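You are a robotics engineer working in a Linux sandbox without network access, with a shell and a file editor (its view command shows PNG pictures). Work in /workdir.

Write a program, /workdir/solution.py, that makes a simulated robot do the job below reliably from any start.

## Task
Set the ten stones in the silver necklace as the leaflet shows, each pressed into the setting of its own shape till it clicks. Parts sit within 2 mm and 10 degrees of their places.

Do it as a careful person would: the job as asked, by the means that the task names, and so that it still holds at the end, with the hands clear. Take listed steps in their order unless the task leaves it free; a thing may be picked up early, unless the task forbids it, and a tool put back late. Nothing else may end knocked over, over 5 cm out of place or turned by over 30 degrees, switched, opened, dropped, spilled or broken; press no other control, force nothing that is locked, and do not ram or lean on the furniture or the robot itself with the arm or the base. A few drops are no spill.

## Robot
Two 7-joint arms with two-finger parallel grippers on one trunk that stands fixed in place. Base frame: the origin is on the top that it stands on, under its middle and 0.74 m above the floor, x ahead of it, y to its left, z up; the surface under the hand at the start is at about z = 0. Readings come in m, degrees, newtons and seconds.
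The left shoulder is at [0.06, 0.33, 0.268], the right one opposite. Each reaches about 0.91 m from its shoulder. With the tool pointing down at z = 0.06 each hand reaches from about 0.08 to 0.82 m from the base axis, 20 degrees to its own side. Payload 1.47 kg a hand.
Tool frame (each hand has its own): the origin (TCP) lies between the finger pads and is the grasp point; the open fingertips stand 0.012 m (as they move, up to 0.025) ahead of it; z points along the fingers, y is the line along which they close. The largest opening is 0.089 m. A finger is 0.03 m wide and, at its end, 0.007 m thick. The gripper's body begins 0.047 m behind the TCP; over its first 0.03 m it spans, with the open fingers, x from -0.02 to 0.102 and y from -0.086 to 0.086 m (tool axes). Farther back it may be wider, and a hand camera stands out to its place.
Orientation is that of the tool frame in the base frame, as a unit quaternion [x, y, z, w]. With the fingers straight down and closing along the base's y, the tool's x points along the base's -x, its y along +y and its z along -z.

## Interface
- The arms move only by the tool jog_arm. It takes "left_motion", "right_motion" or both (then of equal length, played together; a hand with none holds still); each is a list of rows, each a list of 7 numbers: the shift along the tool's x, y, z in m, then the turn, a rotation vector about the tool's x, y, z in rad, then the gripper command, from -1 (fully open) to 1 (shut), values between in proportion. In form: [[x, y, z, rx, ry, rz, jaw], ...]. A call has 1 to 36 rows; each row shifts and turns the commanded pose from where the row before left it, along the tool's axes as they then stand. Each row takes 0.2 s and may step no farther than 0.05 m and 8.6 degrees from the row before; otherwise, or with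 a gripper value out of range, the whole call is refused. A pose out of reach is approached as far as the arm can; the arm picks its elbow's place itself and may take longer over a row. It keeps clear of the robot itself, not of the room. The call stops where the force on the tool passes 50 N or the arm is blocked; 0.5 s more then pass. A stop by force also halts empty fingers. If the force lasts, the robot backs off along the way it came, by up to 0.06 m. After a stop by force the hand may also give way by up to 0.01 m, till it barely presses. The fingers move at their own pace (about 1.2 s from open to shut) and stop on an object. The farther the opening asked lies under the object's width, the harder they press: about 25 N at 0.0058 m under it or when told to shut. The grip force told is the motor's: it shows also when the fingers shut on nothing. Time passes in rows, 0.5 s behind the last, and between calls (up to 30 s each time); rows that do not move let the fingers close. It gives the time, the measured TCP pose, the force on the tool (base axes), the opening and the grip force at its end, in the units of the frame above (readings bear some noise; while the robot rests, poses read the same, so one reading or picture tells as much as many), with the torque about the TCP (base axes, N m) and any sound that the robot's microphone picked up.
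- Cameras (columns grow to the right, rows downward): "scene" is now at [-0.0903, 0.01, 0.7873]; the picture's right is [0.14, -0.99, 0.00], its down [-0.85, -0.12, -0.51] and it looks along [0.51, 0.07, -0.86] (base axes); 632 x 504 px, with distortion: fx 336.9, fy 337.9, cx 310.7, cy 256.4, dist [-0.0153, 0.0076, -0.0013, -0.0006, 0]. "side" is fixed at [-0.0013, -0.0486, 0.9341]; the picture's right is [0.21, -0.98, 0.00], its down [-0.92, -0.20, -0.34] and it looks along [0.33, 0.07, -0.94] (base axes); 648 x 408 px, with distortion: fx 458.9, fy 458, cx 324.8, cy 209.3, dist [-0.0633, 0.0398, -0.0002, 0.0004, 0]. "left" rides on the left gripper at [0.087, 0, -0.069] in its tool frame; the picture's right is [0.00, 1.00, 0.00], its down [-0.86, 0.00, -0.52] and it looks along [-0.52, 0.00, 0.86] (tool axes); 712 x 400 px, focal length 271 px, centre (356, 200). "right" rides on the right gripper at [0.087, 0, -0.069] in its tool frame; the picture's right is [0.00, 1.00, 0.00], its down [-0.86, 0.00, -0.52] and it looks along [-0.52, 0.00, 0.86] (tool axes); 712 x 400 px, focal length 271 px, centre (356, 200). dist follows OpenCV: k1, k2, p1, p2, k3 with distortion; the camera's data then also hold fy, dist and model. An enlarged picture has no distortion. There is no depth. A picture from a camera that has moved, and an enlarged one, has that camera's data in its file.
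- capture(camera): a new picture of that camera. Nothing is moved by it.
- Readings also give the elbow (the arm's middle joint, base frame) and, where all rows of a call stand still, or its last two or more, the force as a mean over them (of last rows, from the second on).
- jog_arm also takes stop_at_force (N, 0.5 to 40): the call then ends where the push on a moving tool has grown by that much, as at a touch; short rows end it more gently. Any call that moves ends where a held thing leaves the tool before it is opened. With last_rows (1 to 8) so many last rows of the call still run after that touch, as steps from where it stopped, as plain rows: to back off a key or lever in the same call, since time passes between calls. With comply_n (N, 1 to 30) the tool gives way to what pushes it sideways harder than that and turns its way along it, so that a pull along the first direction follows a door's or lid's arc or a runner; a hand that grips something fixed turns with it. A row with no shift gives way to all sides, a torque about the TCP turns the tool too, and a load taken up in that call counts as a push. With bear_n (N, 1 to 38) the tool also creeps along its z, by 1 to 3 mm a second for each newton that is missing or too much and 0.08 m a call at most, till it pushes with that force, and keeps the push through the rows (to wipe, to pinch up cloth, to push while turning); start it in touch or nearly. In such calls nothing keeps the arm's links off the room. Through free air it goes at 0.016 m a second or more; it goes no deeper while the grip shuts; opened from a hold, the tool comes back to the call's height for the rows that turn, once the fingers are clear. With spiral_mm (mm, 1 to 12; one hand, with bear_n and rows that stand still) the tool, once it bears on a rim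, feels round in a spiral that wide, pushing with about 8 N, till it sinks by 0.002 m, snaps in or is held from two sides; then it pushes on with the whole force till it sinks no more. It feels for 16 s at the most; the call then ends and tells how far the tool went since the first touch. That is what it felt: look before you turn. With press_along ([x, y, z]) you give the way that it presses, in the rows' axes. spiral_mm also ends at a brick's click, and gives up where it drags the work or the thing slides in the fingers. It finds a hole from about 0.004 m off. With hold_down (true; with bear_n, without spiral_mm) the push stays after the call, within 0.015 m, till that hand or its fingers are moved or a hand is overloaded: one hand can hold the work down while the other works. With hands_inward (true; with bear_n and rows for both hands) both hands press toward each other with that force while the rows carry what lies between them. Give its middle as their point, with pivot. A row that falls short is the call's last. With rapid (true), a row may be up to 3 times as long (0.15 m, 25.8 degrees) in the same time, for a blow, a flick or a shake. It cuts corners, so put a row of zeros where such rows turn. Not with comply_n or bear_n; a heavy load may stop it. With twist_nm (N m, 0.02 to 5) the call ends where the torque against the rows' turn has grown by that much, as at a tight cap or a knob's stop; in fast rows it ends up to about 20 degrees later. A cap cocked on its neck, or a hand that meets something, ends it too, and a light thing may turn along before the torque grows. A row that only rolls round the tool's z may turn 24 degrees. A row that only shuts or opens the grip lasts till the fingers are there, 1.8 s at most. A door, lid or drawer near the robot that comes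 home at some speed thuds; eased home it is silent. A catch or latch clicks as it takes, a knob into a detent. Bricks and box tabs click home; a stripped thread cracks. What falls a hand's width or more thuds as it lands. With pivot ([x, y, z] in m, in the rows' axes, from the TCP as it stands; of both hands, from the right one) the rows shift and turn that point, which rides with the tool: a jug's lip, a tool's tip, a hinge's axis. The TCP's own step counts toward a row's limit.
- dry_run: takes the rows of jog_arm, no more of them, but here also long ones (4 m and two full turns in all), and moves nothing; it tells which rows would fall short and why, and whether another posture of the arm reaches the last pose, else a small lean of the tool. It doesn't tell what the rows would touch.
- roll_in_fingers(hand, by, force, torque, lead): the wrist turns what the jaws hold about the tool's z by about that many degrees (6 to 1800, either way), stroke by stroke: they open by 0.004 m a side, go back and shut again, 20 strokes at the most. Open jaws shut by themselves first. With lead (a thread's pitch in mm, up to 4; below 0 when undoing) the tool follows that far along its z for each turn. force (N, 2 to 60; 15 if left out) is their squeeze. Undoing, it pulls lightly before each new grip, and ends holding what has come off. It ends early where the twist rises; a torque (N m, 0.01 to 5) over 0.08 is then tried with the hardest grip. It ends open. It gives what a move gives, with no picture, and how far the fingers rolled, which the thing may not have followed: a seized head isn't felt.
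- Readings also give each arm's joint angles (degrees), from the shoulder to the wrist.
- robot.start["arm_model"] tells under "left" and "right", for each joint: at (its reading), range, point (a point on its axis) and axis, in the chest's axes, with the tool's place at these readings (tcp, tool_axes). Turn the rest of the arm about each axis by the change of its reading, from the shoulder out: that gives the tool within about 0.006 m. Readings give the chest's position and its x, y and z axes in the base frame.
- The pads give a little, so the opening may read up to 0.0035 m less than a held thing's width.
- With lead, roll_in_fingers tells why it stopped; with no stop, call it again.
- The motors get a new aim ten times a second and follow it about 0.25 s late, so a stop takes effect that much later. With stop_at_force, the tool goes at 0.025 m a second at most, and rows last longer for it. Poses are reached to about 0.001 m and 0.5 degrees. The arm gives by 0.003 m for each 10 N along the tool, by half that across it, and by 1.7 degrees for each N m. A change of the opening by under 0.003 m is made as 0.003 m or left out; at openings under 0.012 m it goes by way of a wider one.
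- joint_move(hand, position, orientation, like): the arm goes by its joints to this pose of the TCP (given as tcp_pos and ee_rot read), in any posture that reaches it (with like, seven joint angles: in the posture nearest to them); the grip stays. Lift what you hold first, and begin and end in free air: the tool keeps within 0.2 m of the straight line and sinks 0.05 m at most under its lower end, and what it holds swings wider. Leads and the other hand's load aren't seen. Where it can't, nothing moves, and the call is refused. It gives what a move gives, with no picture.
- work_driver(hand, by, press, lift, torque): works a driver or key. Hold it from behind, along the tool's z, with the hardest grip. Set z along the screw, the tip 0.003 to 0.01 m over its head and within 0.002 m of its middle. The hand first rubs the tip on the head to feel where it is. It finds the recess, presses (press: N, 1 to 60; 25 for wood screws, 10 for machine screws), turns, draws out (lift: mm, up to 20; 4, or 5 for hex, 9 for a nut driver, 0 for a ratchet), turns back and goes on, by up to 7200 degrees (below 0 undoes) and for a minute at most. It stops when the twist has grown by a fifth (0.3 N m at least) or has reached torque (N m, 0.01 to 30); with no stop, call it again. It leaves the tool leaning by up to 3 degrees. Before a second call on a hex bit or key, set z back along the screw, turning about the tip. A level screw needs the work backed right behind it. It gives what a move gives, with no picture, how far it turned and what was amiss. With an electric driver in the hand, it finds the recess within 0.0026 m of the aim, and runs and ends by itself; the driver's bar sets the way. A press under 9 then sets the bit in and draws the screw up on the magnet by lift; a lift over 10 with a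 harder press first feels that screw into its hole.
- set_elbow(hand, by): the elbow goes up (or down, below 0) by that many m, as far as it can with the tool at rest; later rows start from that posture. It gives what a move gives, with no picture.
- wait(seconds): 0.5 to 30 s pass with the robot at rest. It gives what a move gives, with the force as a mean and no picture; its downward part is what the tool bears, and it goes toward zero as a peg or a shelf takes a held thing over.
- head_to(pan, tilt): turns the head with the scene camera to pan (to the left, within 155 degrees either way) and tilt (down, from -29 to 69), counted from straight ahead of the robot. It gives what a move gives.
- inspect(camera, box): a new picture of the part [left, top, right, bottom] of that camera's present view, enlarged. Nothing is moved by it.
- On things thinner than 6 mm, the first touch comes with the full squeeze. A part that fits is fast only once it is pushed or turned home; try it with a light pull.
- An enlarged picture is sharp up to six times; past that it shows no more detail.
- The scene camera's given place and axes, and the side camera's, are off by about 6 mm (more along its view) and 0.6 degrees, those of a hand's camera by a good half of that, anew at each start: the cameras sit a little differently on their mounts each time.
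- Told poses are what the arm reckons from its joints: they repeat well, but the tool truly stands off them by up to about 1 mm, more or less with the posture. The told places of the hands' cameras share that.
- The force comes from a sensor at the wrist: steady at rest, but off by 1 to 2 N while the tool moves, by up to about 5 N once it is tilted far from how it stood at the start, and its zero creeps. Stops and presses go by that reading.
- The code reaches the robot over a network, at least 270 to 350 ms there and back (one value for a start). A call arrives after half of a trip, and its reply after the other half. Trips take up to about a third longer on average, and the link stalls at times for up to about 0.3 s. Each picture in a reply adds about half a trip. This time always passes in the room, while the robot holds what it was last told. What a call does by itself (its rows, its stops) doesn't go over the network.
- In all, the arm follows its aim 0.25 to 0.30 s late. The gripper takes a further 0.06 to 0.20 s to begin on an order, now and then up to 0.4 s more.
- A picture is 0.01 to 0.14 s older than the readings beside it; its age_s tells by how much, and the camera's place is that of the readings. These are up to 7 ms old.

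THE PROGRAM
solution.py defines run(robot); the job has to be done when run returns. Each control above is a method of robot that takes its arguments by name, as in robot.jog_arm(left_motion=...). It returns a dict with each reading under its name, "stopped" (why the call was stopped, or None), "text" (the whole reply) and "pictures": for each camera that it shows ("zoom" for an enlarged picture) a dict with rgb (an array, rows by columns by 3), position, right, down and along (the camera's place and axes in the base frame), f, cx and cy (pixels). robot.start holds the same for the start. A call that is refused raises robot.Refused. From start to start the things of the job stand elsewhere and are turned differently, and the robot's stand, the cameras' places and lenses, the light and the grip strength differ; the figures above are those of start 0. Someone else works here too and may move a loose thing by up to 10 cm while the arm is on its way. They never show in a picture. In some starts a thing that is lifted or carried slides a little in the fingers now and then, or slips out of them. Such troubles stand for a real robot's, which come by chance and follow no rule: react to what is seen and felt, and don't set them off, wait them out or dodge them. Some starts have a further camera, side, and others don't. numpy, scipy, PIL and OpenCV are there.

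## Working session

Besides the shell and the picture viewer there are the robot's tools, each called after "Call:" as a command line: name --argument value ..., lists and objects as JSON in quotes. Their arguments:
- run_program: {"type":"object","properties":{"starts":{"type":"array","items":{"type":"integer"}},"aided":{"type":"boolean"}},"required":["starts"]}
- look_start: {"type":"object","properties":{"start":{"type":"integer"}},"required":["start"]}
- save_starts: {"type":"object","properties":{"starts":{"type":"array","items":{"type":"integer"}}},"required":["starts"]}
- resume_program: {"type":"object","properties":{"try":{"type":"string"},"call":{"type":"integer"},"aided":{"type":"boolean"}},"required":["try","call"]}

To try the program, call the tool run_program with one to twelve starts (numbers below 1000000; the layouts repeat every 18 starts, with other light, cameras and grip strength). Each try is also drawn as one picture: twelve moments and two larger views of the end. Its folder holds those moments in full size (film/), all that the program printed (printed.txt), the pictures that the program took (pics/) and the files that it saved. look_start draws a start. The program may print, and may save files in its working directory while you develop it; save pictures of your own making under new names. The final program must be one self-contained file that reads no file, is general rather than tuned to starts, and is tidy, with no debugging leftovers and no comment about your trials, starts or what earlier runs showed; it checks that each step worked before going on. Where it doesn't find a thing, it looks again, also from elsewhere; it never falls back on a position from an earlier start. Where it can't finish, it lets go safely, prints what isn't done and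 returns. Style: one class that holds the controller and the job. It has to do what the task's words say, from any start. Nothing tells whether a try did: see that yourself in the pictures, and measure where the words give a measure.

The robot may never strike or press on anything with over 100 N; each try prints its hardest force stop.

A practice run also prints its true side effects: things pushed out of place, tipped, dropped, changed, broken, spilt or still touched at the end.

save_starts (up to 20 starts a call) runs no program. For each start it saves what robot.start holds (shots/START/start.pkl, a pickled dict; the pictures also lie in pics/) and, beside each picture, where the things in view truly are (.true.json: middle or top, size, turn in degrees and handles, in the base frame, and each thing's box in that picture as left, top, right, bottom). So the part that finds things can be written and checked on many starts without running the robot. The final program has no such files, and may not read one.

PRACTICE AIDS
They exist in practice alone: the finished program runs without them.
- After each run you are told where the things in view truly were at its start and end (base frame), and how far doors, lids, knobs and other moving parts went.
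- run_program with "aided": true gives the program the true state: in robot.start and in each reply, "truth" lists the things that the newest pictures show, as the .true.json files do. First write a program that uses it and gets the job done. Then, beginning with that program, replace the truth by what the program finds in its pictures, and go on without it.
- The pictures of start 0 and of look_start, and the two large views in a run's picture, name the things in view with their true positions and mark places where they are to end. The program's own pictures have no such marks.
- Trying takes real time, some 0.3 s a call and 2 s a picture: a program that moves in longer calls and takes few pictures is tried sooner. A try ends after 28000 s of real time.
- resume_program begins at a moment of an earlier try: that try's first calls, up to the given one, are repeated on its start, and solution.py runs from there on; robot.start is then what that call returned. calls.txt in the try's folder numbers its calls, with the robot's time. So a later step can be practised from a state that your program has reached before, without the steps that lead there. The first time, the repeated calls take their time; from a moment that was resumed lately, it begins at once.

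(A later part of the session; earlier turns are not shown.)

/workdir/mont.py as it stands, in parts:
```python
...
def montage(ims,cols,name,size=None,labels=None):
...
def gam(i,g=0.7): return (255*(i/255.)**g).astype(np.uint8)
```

```bash
cd /workdir; cat mont.py; echo ------; cat show.py; echo ------; cat ortho.py; echo ------; cat fitneck.py; ls runs shots/0 shots/0/pics
```

```text
import cv2,numpy as np
def montage(ims,cols,name,size=None,labels=None):
    ims=[np.ascontiguousarray(i) for i in ims]
    if size: ims=[cv2.resize(i,size,interpolation=cv2.INTER_AREA) for i in ims]
    H=max(i.shape[0] for i in ims);W=max(i.shape[1] for i in ims)
    out=np.zeros((H*((len(ims)+cols-1)//cols),W*cols,3),np.uint8)
    for k,i in enumerate(ims):
        i=i.copy()
        if labels: cv2.putText(i,str(labels[k]),(3,14),0,0.45,(255,255,0),1)
        out[k//cols*H:k//cols*H+i.shape[0],k%cols*W:k%cols*W+i.shape[1]]=i
    cv2.imwrite(name,out[...,::-1])
def gam(i,g=0.7): return (255*(i/255.)**g).astype(np.uint8)
------
import sys,glob,pickle
from mont import *
R=sorted(glob.glob('runs/*'))[-1]
L=pickle.load(open(R+'/log.pkl','rb'))
ims=[gam(l['pic']['rgb'],0.65) for l in L];lab=[f"{i} {l['tag']}" for i,l in enumerate(L)]
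for k,c in enumerate('abcdef'):
    if ims[12*k:12*k+12]: montage(ims[12*k:12*k+12],3,f'v/{c}.png',size=(570,320),labels=lab[12*k:])
print(open(R+'/printed.txt').read())
------
import pickle,cv2,numpy as np,json
from mont import *
def proj(p,P):
    q=(P-p['position'])@np.array([p['right'],p['down'],p['along']]).T
    x=q[...,0]/q[...,2];y=q[...,1]/q[...,2]
    if 'dist' in p:
        k1,k2,p1,p2,k3=p['dist'];r=x*x+y*y;f=1+k1*r+k2*r*r+k3*r**3
        x,y=x*f+2*p1*x*y+p2*(r+2*x*x),y*f+p1*(r+2*y*y)+2*p2*x*y
    return np.stack([p['cx']+p['f']*x,p['cy']+p.get('fy',p['f'])*y],-1)
def ortho(p,x0,x1,y0,y1,res,z=0):
    X,Y=np.meshgrid(np.arange(x1,x0,-res),np.arange(y1,y0,-res),indexing='ij')
    uv=proj(p,np.stack([X,Y,np.full_like(X,z)],-1)).astype(np.float32)
    return cv2.remap(p['rgb'],uv[...,0]-0.5,uv[...,1]-0.5,cv2.INTER_LINEAR)
if __name__=='__main__':
    ims=[]
    for s in range(18):
        p=pickle.load(open(f'shots/{s}/start.pkl','rb'))['pictures']['scene']
        o=ortho(p,-0.2,0.9,-0.9,0.9,0.003)
        for y in (0.5,0.6,0.7,0.8,-0.6,-0.7): cv2.line(o,(int((0.9-y)/0.003),0),(int((0.9-y)/0.003),400),(0,255,0),1)
        for x in (0,0.7,0.8): cv2.line(o,(0,int((0.9-x)/0.003)),(600,int((0.9-x)/0.003)),(0,255,0),1)
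        ims.append(o)
    montage(ims[:9],3,'v/a.png',labels=range(9));montage(ims[9:],3,'v/b.png',labels=range(9,18))
------
import pickle,cv2,numpy as np
from scipy.optimize import least_squares
from scipy.ndimage import map_coordinates, gaussian_filter1d
from scipy.spatial.transform import Rotation as Rot
from mont import *
np.set_printoptions(precision=3,suppress=True,linewidth=170)
L=pickle.load(open('runs/007_start0/log.pkl','rb'))
def poly(V,k,lo=0.2):
    V=np.array(V,float);W=np.roll(V,-1,0);t=np.linspace(lo,1-lo,k)[None,:,None]
    P=(V[:,None]*(1-t)+W[:,None]*t).reshape(-1,2);T=np.repeat(W-V,k,0);return P,T/np.linalg.norm(T,axis=1)[:,None]
def ell(a,b,n=32,t0=0,t1=2*np.pi):
    t=np.linspace(t0,t1,n,endpoint=False);T=np.c_[-a*np.sin(t),b*np.cos(t)];return np.c_[a*np.cos(t),b*np.sin(t)],T/np.linalg.norm(T,axis=1)[:,None]
M0={'tx': -54.18, 'ta': 16.4, 'tb': 12.16, 'ax': -43.15, 'ay': 38.24, 'aa': 11.7, 'ab': 8.63, 'jx': -23.31, 'jy': 64.9, 'ja': 8.95, 'jc': 3.03, 'lx': 3.88, 'ly': 81.65, 'lr': 9.95, 'cx': 35.16, 'cy': 87.39, 'cr': 7.68, 'dx': -100.78, 'dr': 9.54, 'dl': 18.91, 'dw': 1.75, 'hs': 24.44, 'hp': 20.43, 'ix': 36.0, 'ia': 67.21, 'ib': 74.16, 'ox': 31.3, 'oa': 106.45, 'ob': 101.93,'lead':0.7,'deep':1.5}
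_=dict(tx=-50,ta=15.8,tb=11.8,ax=-39,ay=39,aa=11.3,ab=8.3,jx=-18.4,jy=66,ja=8.3,jc=2.8,lx=9,ly=82.6,lr=9.3,cx=41,cy=88.7,cr=7.3,dx=-96,dr=9.3,dl=18.5,dw=1.5,hs=23.5,hp=21.5,ix=42,ia=68,ib=74,ox=42,oa=112,ob=102)
def model(m):
    out=[]
    def add(PT,c,z,s=1):
        P,T=PT;out.append(np.c_[P+c,np.full(len(P),z),s*T[:,1],-s*T[:,0]])
    add(ell(m['ta'],m['tb']),[m['tx'],0],m['hs'])
    for s in (1,-1):
        add(ell(m['aa'],m['ab']),[m['ax'],s*m['ay']],m['hs'])
        a,c=m['ja'],m['jc']
        add(poly([(a,c-a),(a,a-c),(a-c,a),(c-a,a),(-a,a-c),(-a,c-a),(c-a,-a),(a-c,-a)],3,0.3),[m['jx'],s*m['jy']],m['hs'])
        t=np.radians(np.arange(30,390,60));add(poly(m['lr']*np.c_[np.cos(t),np.sin(t)],4),[m['lx'],s*m['ly']],m['hs'])
        add(ell(m['cr'],m['cr'],24),[m['cx'],s*m['cy']],m['hs'])
    add(ell(m['dr'],m['dr'],20,np.radians(75),np.radians(290)),[m['dx'],0],m['hs'])
    r=m['dr'];tip=np.array([m['dl'],m['dw']]);an=np.arctan2(tip[1],tip[0])+np.arccos(r/np.linalg.norm(tip));q=r*np.array([np.cos(an),np.sin(an)])
    P,T=poly([q*[1,-1],tip*[1,-1],tip,q],5);add((P[:15],T[:15]),[m['dx'],0],m['hs'])
    add(ell(m['ia'],m['ib'],60,np.radians(85),np.radians(275)),[m['ix'],0],m['hp'])
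    add(ell(m['oa'],m['ob'],40,np.radians(85),np.radians(175)),[m['ox'],0],m['hp'],-1)
    add(ell(m['oa'],m['ob'],40,np.radians(186),np.radians(275)),[m['ox'],0],m['hp'],-1)
    return np.vstack(out)
def seen(m,M,cam):
    M=M.copy();n=len(M)-140;v=cam-O-M[:,:3];sl=-(v[:,:2]*M[:,3:5]).sum(1)/v[:,2]
    low=sl>0.35;low[n:]=False
    use=(sl>0.45)|(sl<-0.55)|(np.linalg.norm(v[:,:2],axis=1)/v[:,2]<0.2);use[n:]=True
    return low,use
def shift(m,M,low):
    M=M.copy();M[low,:2]-=m['lead']*M[low,3:5];M[low,2]-=m['deep'];return M
keys=list(M0)
def proj(p,d,P):
    R=np.array([p['right'],p['down'],p['along']]);q=Rot.from_rotvec(d[3:]/100).apply((P-p['position']*1000)@R.T)+d[:3]
    return np.c_[p['cx']+p['f']*q[:,0]/q[:,2],p['cy']+p['f']*q[:,1]/q[:,2]]
x=np.r_[[M0[k] for k in keys],np.zeros(6),np.zeros(6*len(L))].astype(float);nk=len(keys)
G=[cv2.GaussianBlur(l['pic']['rgb'].astype(np.float32).mean(2),(0,0),0.7) for l in L]
O=np.array([360,20,0.])
x[nk:nk+6]=[-0.621,3.399,-2.383,-0.061,-0.057,0.524]
for rng in (1.5,1.2,0.7,0.5,0.4):
    m=dict(zip(keys,x));MM=model(m);obs=[]
    for i,l in enumerate(L):
        d=x[nk:nk+6]+x[nk+6+6*i:nk+12+6*i];p=l['pic'];low,use=seen(m,MM,p['position']*1000);M=shift(m,MM,low)
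        u=proj(p,d,M[:,:3]+O);t=proj(p,d,M[:,:3]+O+0.1*np.c_[-M[:,4],M[:,3],0*M[:,3]])-u;n2=proj(p,d,M[:,:3]+O+0.1*np.c_[M[:,3:5],0*M[:,3]])-u
        n=np.c_[t[:,1],-t[:,0]];n/=np.linalg.norm(n,axis=1)[:,None];n*=np.sign((n*n2).sum(1))[:,None]
        sc=p['f']/np.linalg.norm(p['position']*1000-O);r=max(3,rng*sc);s=np.arange(-r,r,0.25)
        q=u[:,None]+n[:,None]*s[None,:,None]-0.5
        ok=(q.min(1)>1).all(1)&(q.max(1)<[710,398]).all(1)
        pr=map_coordinates(G[i],[q[...,1],q[...,0]],order=1);g=gaussian_filter1d(pr,2,axis=1,order=1)*4
        k=g.argmax(1);ok&=use&(g.max(1)>4)&(k>0)&(k<len(s)-1)
        obs.append((ok,(u+n*s[k][:,None])[ok],n[ok],low))
    def res(x):
        m=dict(zip(keys,x));MM=model(m);r=[]
        for i,l in enumerate(L):
            ok,e,n,low=obs[i];M=shift(m,MM,low);d=x[nk:nk+6]+x[nk+6+6*i:nk+12+6*i]
            r.append(((proj(l['pic'],d,M[ok,:3]+O)-e)*n).sum(1))
        return np.concatenate(r+[x[nk+6:]*np.tile([2,2,2,8,8,8],len(L)),x[nk:nk+6]*0.05])
    r=least_squares(res,x,loss='soft_l1',f_scale=0.5,max_nfev=15);x=r.x
    print(rng,np.median(np.abs(r.fun)),len(r.fun))
print({k:round(v,2) for k,v in zip(keys,x.tolist())});print(x[nk:nk+6]);print(x[nk+6:].reshape(-1,6))
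M=model(dict(zip(keys,x)));ims=[]
for i,l in enumerate(L):
    im=gam(l['pic']['rgb']).copy()
    for u in proj(l['pic'],x[nk:nk+6]+x[nk+6+6*i:nk+12+6*i],shift(dict(zip(keys,x)),M,obs[i][3])[obs[i][0],:3]+O):
        if abs(u).max()<2000: cv2.circle(im,tuple(((u-0.5)*16).astype(int).tolist()),16,(255,0,0),-1,cv2.LINE_AA,4)
    ims.append(im)
montage([ims[i] for i in (0,1,4,7,11,13,14,15)],2,'v/a.png')
runs:
002_start2
003_start0
004_start0
005_start0
006_start17
007_start0
008_start0
009_start0

shots/0:
pics
start.pkl

shots/0/pics:
000_left.json
000_left.png
000_left.true.json
000_right.json
000_right.png
000_right.true.json
000_scene.json
000_scene.png
000_scene.true.json
000_side.json
000_side.png
000_side.true.json
```

View /workdir/start0/pics/000_scene.png

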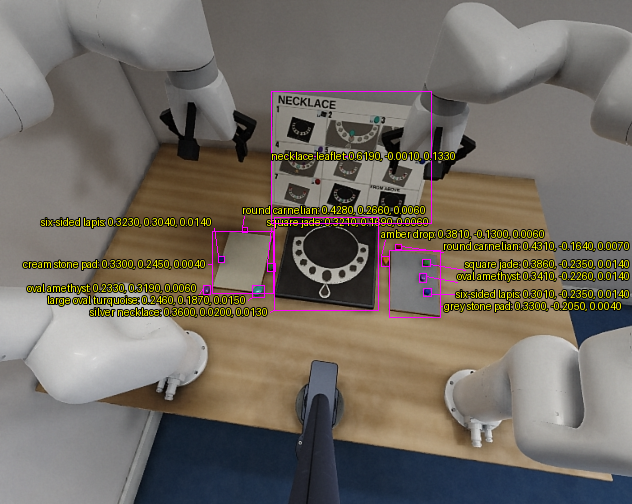

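```bash
cd /workdir; cat shots/0/pics/000_scene.true.json | head -c 6000; echo; cat shots/0/pics/000_scene.json; python3 -c "
import pickle
s=pickle.load(open('shots/0/start.pkl','rb'))
print(s.keys()); print(s['arm_model']); print(s['text'])"
```

```text
{"time_s": 0.0, "things": [{"name": "large oval turquoise", "centre": [0.246, 0.187, 0.015], "size": [0.023, 0.031, 0.014], "yaw": -120.0, "tilt": 0, "foot_top_z": [0.008, 0.022], "box": [252, 285, 264, 297]}, {"name": "amber drop", "centre": [0.381, -0.13, 0.006], "size": [0.018, 0.027, 0.013], "yaw": 93.0, "tilt": 0, "foot_top_z": [0.0, 0.013], "box": [381, 256, 389, 266]}, {"name": "oval amethyst", "centre": [0.341, -0.226, 0.014], "size": [0.016, 0.022, 0.012], "yaw": -103.0, "tilt": 0, "foot_top_z": [0.008, 0.02], "box": [419, 273, 426, 282]}, {"name": "oval amethyst", "centre": [0.233, 0.319, 0.006], "size": [0.016, 0.022, 0.012], "yaw": 96.0, "tilt": 0, "foot_top_z": [0.0, 0.012], "box": [203, 285, 210, 294]}, {"name": "square jade", "centre": [0.321, 0.169, 0.006], "size": [0.016, 0.016, 0.011], "yaw": -42.0, "tilt": 0, "foot_top_z": [0.0, 0.011], "box": [267, 263, 275, 271]}, {"name": "square jade", "centre": [0.386, -0.235, 0.014], "size": [0.016, 0.016, 0.011], "yaw": -90.0, "tilt": 0, "foot_top_z": [0.008, 0.019], "box": [422, 259, 430, 266]}, {"name": "six-sided lapis", "centre": [0.301, -0.235, 0.014], "size": [0.018, 0.016, 0.012], "yaw": 82.0, "tilt": 0, "foot_top_z": [0.008, 0.02], "box": [423, 288, 431, 296]}, {"name": "six-sided lapis", "centre": [0.323, 0.304, 0.014], "size": [0.018, 0.016, 0.012], "yaw": 78.0, "tilt": 0, "foot_top_z": [0.008, 0.02], "box": [218, 256, 224, 262]}, {"name": "round carnelian", "centre": [0.428, 0.266, 0.006], "size": [0.014, 0.014, 0.012], "yaw": -73.0, "tilt": 0, "foot_top_z":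 [0.0, 0.012], "box": [242, 227, 247, 232]}, {"name": "round carnelian", "centre": [0.431, -0.164, 0.007], "size": [0.014, 0.014, 0.012], "yaw": -79.0, "tilt": 90, "foot_top_z": [-0.002, 0.016], "box": [395, 244, 401, 249]}, {"name": "necklace leaflet", "centre": [0.619, -0.001, 0.133], "size": [0.42, 0.193, 0.265], "yaw": -91.0, "tilt": 0, "foot_top_z": [0.0, 0.265], "box": [271, 91, 431, 223]}, {"name": "grey stone pad", "centre": [0.33, -0.205, 0.004], "size": [0.125, 0.175, 0.008], "yaw": -90.0, "tilt": 0, "foot_top_z": [0.0, 0.008], "box": [389, 250, 440, 317]}, {"name": "silver necklace", "centre": [0.36, 0.02, 0.013], "size": [0.25, 0.245, 0.025], "yaw": -90.0, "tilt": 0, "foot_top_z": [0.0, 0.025], "box": [274, 217, 378, 310]}, {"name": "cream stone pad", "centre": [0.33, 0.245, 0.004], "size": [0.125, 0.175, 0.008], "yaw": -90.0, "tilt": 0, "foot_top_z": [0.0, 0.008], "box": [212, 231, 273, 293]}]}
{"position": [-0.0903, 0.01, 0.7873], "right": [0.1426, -0.9898, 0.0], "down": [-0.8512, -0.1227, -0.5103], "along": [0.5051, 0.0728, -0.86], "f": 336.9, "cx": 310.7, "cy": 256.4, "fy": 337.9, "dist": [-0.0153, 0.0076, -0.0013, -0.0006, 0], "model": "radial", "age_s": 0.032}dict_keys(['stopped', 'text', 'time', 'left_tcp_pos', 'left_ee_rot', 'left_contact_force', 'left_wrist_torque', 'left_width', 'left_finger_force', 'left_joint angles', 'left_elbow', 'right_tcp_pos', 'right_ee_rot', 'right_contact_force', 'right_wrist_torque', 'right_width', 'right_finger_force', 'right_joint angles', 'right_elbow', 'chest position', 'chest axes', 'head pan, tilt', 'pictures', 'arm_model'])
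{'left': {'at': [34.64, -29.24, -16.31, 125.85, -7.99, 82.49, -158.6], 'range': [[-175.0, 175.0], [-116.0, 118.0], [-175.0, 175.0], [-3.0, 181.0], [-175.0, 175.0], [-95.0, 178.0], [-175.0, 175.0]], 'point': [[0.06, 0.33, 0.0], [0.06, 0.33, 0.0], [-0.0577, 0.4113, 0.2557], [-0.0132, 0.3985, 0.2803], [0.3163, 0.2811, 0.3115], [0.3163, 0.2811, 0.3115], [0.3871, 0.2535, 0.2145]], 'axis': [[0.0, 0.0, -1.0], [0.5684, 0.8227, 0.0], [0.4019, -0.2776, -0.8726], [0.344, 0.9289, -0.1371], [-0.9232, 0.3612, 0.131], [0.3645, 0.9312, 0.0007], [-0.0001, -0.0008, 1.0]], 'slides': [False, False, False, False, False, False, False], 'tcp': [0.3871, 0.2536, 0.0647], 'tool_axes': [[-1.0, -0.0004, -0.0001], [-0.0004, 1.0, 0.0008], [0.0001, 0.0008, -1.0]]}, 'right': {'at': [83.33, -17.4, -50.62, 117.83, -13.86, 73.81, -141.88], 'range': [[-175.0, 175.0], [-116.0, 118.0], [-175.0, 175.0], [-3.0, 181.0], [-175.0, 175.0], [-95.0, 178.0], [-175.0, 175.0]], 'point': [[0.06, -0.33, 0.0], [0.06, -0.33, 0.0], [0.0498, -0.417, 0.2796], [0.0938, -0.3902, 0.2896], [0.3811, -0.1896, 0.2667], [0.3811, -0.1896, 0.2667], [0.4411, -0.1427, 0.1698]], 'axis': [[0.0, 0.0, 1.0], [-0.9932, 0.1161, 0.0], [-0.0347, -0.297, 0.9542], [-0.5445, 0.8063, 0.2311], [0.7573, 0.5911, -0.2778], [-0.6151, 0.7885, 0.001], [0.0002, 0.0015, -1.0]], 'slides': [False, False, False, False, False, False, False], 'tcp': [0.4411, -0.1424, 0.02], 'tool_axes': [[-1.0, 0.0028, -0.0002], [0.0028, 1.0, 0.0015], [0.0002, 0.0015, -1.0]]}}
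time: 0.0
left_tcp_pos: [0.3872, 0.2537, 0.3329]
left_ee_rot: [0.0, 1.0, 0.0, 0.0]
left_contact_force: [0.0, 0.0, 0.0]
left_wrist_torque: [0.0, 0.0, 0.0]
left_width: 0.0888
left_finger_force: 0.0
left_joint angles: [34.6, -29.2, -16.3, 125.8, -8.0, 82.5, -158.6]
left_elbow: [-0.0131, 0.398, 0.5481]
right_tcp_pos: [0.4413, -0.1425, 0.2881]
right_ee_rot: [0.001, 1.0, 0.001, 0.0]
right_contact_force: [0.0, 0.0, 0.0]
right_wrist_torque: [0.0, 0.0, 0.0]
right_width: 0.0888
right_finger_force: 0.1
right_joint angles: [83.3, -17.4, -50.6, 117.8, -13.9, 73.8, -141.9]
right_elbow: [0.0941, -0.39, 0.558]
chest position: [0.0, -0.0, 0.268]
chest axes: [[1.0, 0.0004, 0.0], [-0.0004, 1.0, 0.0], [0.0, 0.0, 1.0]]
head pan, tilt: [8.2, 59.3]
```

```bash
cd /workdir; python3 -c "
import pickle
from mont import *
for R,n in (('004','a'),('008','b')):
    L=pickle.load(open(f'runs/{R}_start0/log.pkl','rb'))
    print(len(L),[l['tag'] for l in L])
    ims=[gam(l['pic']['rgb'],0.7)[:,156:556] for l in L]
    montage(ims[:32],8,f'v/{n}.png',size=(230,230),labels=[f'{i} {l[\"tag\"]}' for i,l in enumerate(L)])
"
```

```text
21 ['large oval turquoise', 'large oval turquoise', 'large oval turquoise', 'amber drop', 'amber drop', 'amber drop', 'oval amethyst', 'oval amethyst', 'oval amethyst', 'square jade', 'square jade', 'square jade', 'six-sided lapis', 'six-sided lapis', 'six-sided lapis', 'round carnelian', 'round carnelian', 'round carnelian', 'round carnelian', 'round carnelian', 'round carnelian']
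12 ['pre', 'grip', 'hover', 'hover', 'touch', 'touch', 'touch', 'bear10', 'bear15', 'bear20', 'bear30', 'after']
```

View /workdir/v/a.png

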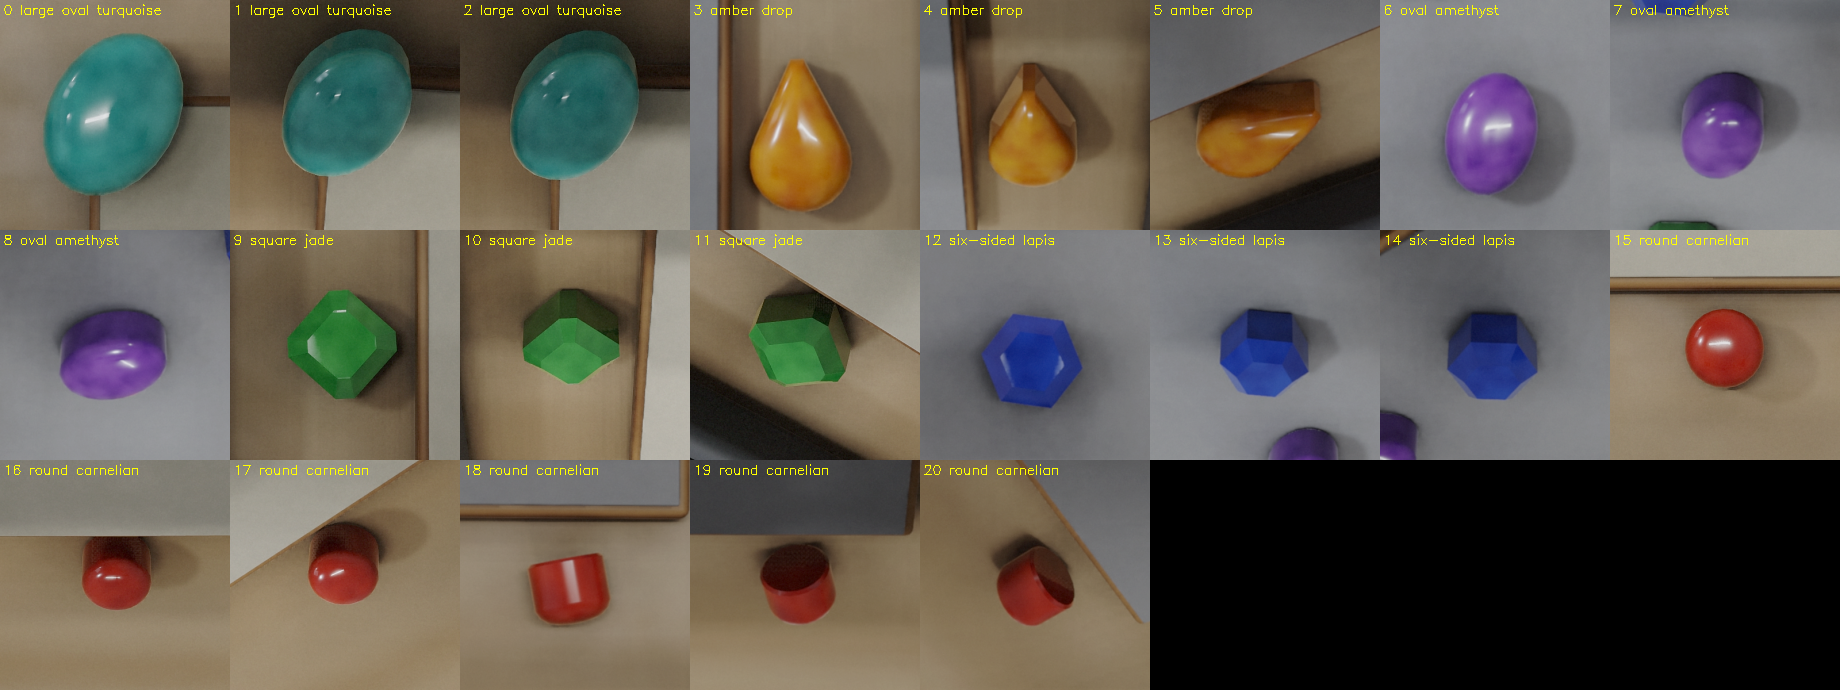

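View /workdir/v/b.png

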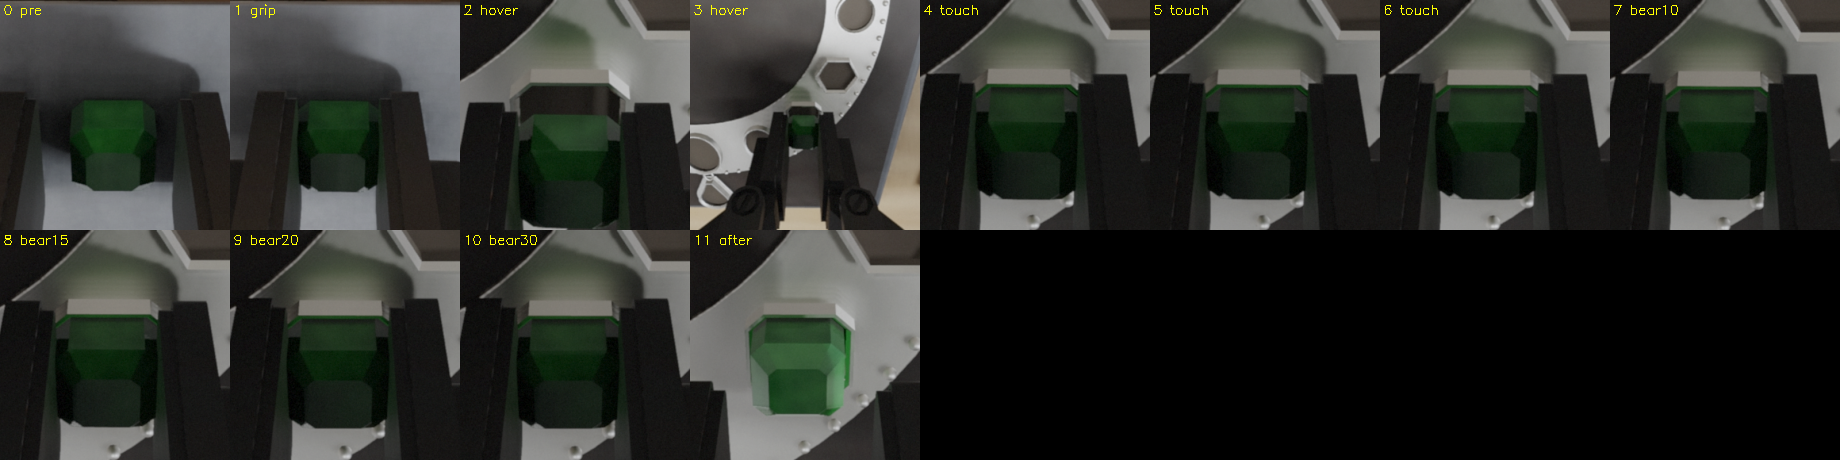

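```bash
cd /workdir; python3 -c "
import json,numpy as np,pickle
for s in range(18):
    T=json.load(open(f'shots/{s}/pics/000_scene.true.json'))['things']
    N=[t for t in T if t['name']=='silver necklace'][0]; L=[t for t in T if 'leaflet' in t['name']][0]
    S=[t for t in T if not any(k in t['name'] for k in ('necklace','pad'))]
    C=np.array([t['centre'][:2] for t in S]); D=np.linalg.norm(C[:,None]-C,axis=2)+np.eye(len(C))
    st=pickle.load(open(f'shots/{s}/start.pkl','rb'))
    print(s,len(S),N['centre'][:2],L['centre'][:2],L['yaw'],'mind %.3f'%D.min(),'xmax-N %.3f'%(C[:,0].max()-N['centre'][0]),st['left_tcp_pos'],st['right_tcp_pos'],st['head pan, tilt'],st['chest position'],st['pictures']['scene']['rgb'].shape,st['pictures']['left']['rgb'].shape,st['pictures']['left']['f'])
"
```

```text
0 10 [0.36, 0.02] [0.619, -0.001] -91.0 mind 0.041 xmax-N 0.071 [0.3872, 0.2537, 0.3329] [0.4413, -0.1425, 0.2881] [8.2, 59.3] [0.0, -0.0, 0.268] (504, 632, 3) (400, 712, 3) 270.9
1 10 [0.31, -0.03] [0.569, -0.027] -88.0 mind 0.038 xmax-N 0.047 [0.3724, 0.1227, 0.3069] [0.438, -0.1504, 0.2777] [-0.4, 63.6] [0.0001, 0.0, 0.268] (504, 632, 3) (400, 712, 3) 270.9
2 10 [0.36, 0.02] [0.608, -0.054] -92.0 mind 0.044 xmax-N 0.067 [0.3927, 0.2448, 0.2781] [0.3777, -0.1038, 0.3334] [0.8, 61.9] [-0.0, -0.0001, 0.2681] (504, 632, 3) (400, 712, 3) 270.9
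3 10 [0.36, 0.02] [0.605, -0.068] -87.0 mind 0.055 xmax-N 0.053 [0.4708, 0.2505, 0.2871] [0.3785, -0.1017, 0.3104] [-2.0, 62.2] [0.0002, -0.0001, 0.268] (504, 632, 3) (400, 712, 3) 270.9
4 10 [0.31, -0.03] [0.576, -0.017] -88.0 mind 0.047 xmax-N 0.070 [0.3684, 0.1313, 0.3467] [0.4129, -0.21, 0.3023] [-8.6, 66.9] [-0.0001, 0.0001, 0.2678] (504, 632, 3) (400, 712, 3) 270.9
5 10 [0.26, 0.02] [0.533, 0.039] -90.0 mind 0.045 xmax-N 0.070 [0.3917, 0.2455, 0.3145] [0.3763, -0.1077, 0.3478] [-4.7, 67.6] [-0.0002, 0.0001, 0.268] (504, 632, 3) (400, 712, 3) 270.9
6 10 [0.31, -0.03] [0.563, 0.031] -90.0 mind 0.052 xmax-N 0.071 [0.4076, 0.2187, 0.293] [0.3694, -0.1303, 0.3129] [3.5, 58.9] [0.0002, 0.0001, 0.268] (504, 632, 3) (400, 712, 3) 270.9
7 10 [0.31, -0.03] [0.558, -0.036] -93.0 mind 0.036 xmax-N 0.069 [0.4571, 0.2464, 0.2737] [0.4406, -0.1418, 0.2817] [-3.7, 60.2] [0.0, -0.0002, 0.268] (504, 632, 3) (400, 712, 3) 270.9
8 10 [0.26, -0.08] [0.51, -0.111] -91.0 mind 0.032 xmax-N 0.065 [0.4227, 0.1881, 0.2701] [0.3604, -0.1541, 0.3247] [-3.2, 67.0] [0.0002, -0.0001, 0.2681] (504, 632, 3) (400, 712, 3) 270.9
9 10 [0.31, -0.03] [0.57, 0.058] -87.0 mind 0.043 xmax-N 0.069 [0.3623, 0.1477, 0.3206] [0.3625, -0.1485, 0.3352] [-3.1, 58.7] [-0.0, -0.0, 0.268] (504, 632, 3) (400, 712, 3) 270.9
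10 10 [0.36, -0.03] [0.633, 0.011] -90.0 mind 0.043 xmax-N 0.039 [0.3481, 0.1791, 0.3434] [0.3606, -0.153, 0.3353] [-4.7, 62.1] [-0.0001, -0.0001, 0.268] (504, 632, 3) (400, 712, 3) 270.9
11 10 [0.31, 0.02] [0.558, 0.01] -91.0 mind 0.041 xmax-N 0.071 [0.3382, 0.1971, 0.3403] [0.4607, -0.0443, 0.2566] [9.4, 62.2] [-0.0, -0.0002, 0.268] (504, 632, 3) (400, 712, 3) 270.9
12 10 [0.26, -0.03] [0.514, 0.038] -88.0 mind 0.049 xmax-N 0.062 [0.367, 0.1367, 0.3111] [0.4175, -0.2006, 0.3058] [-9.7, 63.9] [0.0002, 0.0002, 0.2681] (504, 632, 3) (400, 712, 3) 270.9
13 10 [0.36, 0.02] [0.631, 0.007] -90.0 mind 0.040 xmax-N 0.101 [0.3911, 0.2469, 0.3331] [0.3862, -0.0641, 0.2925] [8.8, 60.1] [0.0001, 0.0, 0.268] (504, 632, 3) (400, 712, 3) 270.9
14 10 [0.31, -0.03] [0.563, -0.062] -87.0 mind 0.044 xmax-N 0.072 [0.4383, 0.2388, 0.2794] [0.375, -0.111, 0.3093] [-1.6, 61.7] [0.0002, 0.0, 0.2681] (504, 632, 3) (400, 712, 3) 270.9
15 10 [0.31, -0.03] [0.554, 0.101] -88.0 mind 0.049 xmax-N 0.084 [0.4609, 0.2338, 0.321] [0.4254, -0.1813, 0.3032] [-0.9, 63.6] [0.0001, -0.0001, 0.2681] (504, 632, 3) (400, 712, 3) 270.9
16 10 [0.26, 0.02] [0.51, -0.04] -87.0 mind 0.038 xmax-N 0.072 [0.3838, 0.2592, 0.3305] [0.4535, -0.0908, 0.245] [5.0, 62.6] [0.0001, 0.0001, 0.2679] (504, 632, 3) (400, 712, 3) 270.9
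17 10 [0.31, 0.12] [0.567, 0.176] -88.0 mind 0.049 xmax-N 0.072 [0.3435, 0.4978, 0.3444] [0.4619, 0.0271, 0.2794] [15.4, 60.4] [-0.0, 0.0, 0.268] (504, 632, 3) (400, 712, 3) 270.9
```

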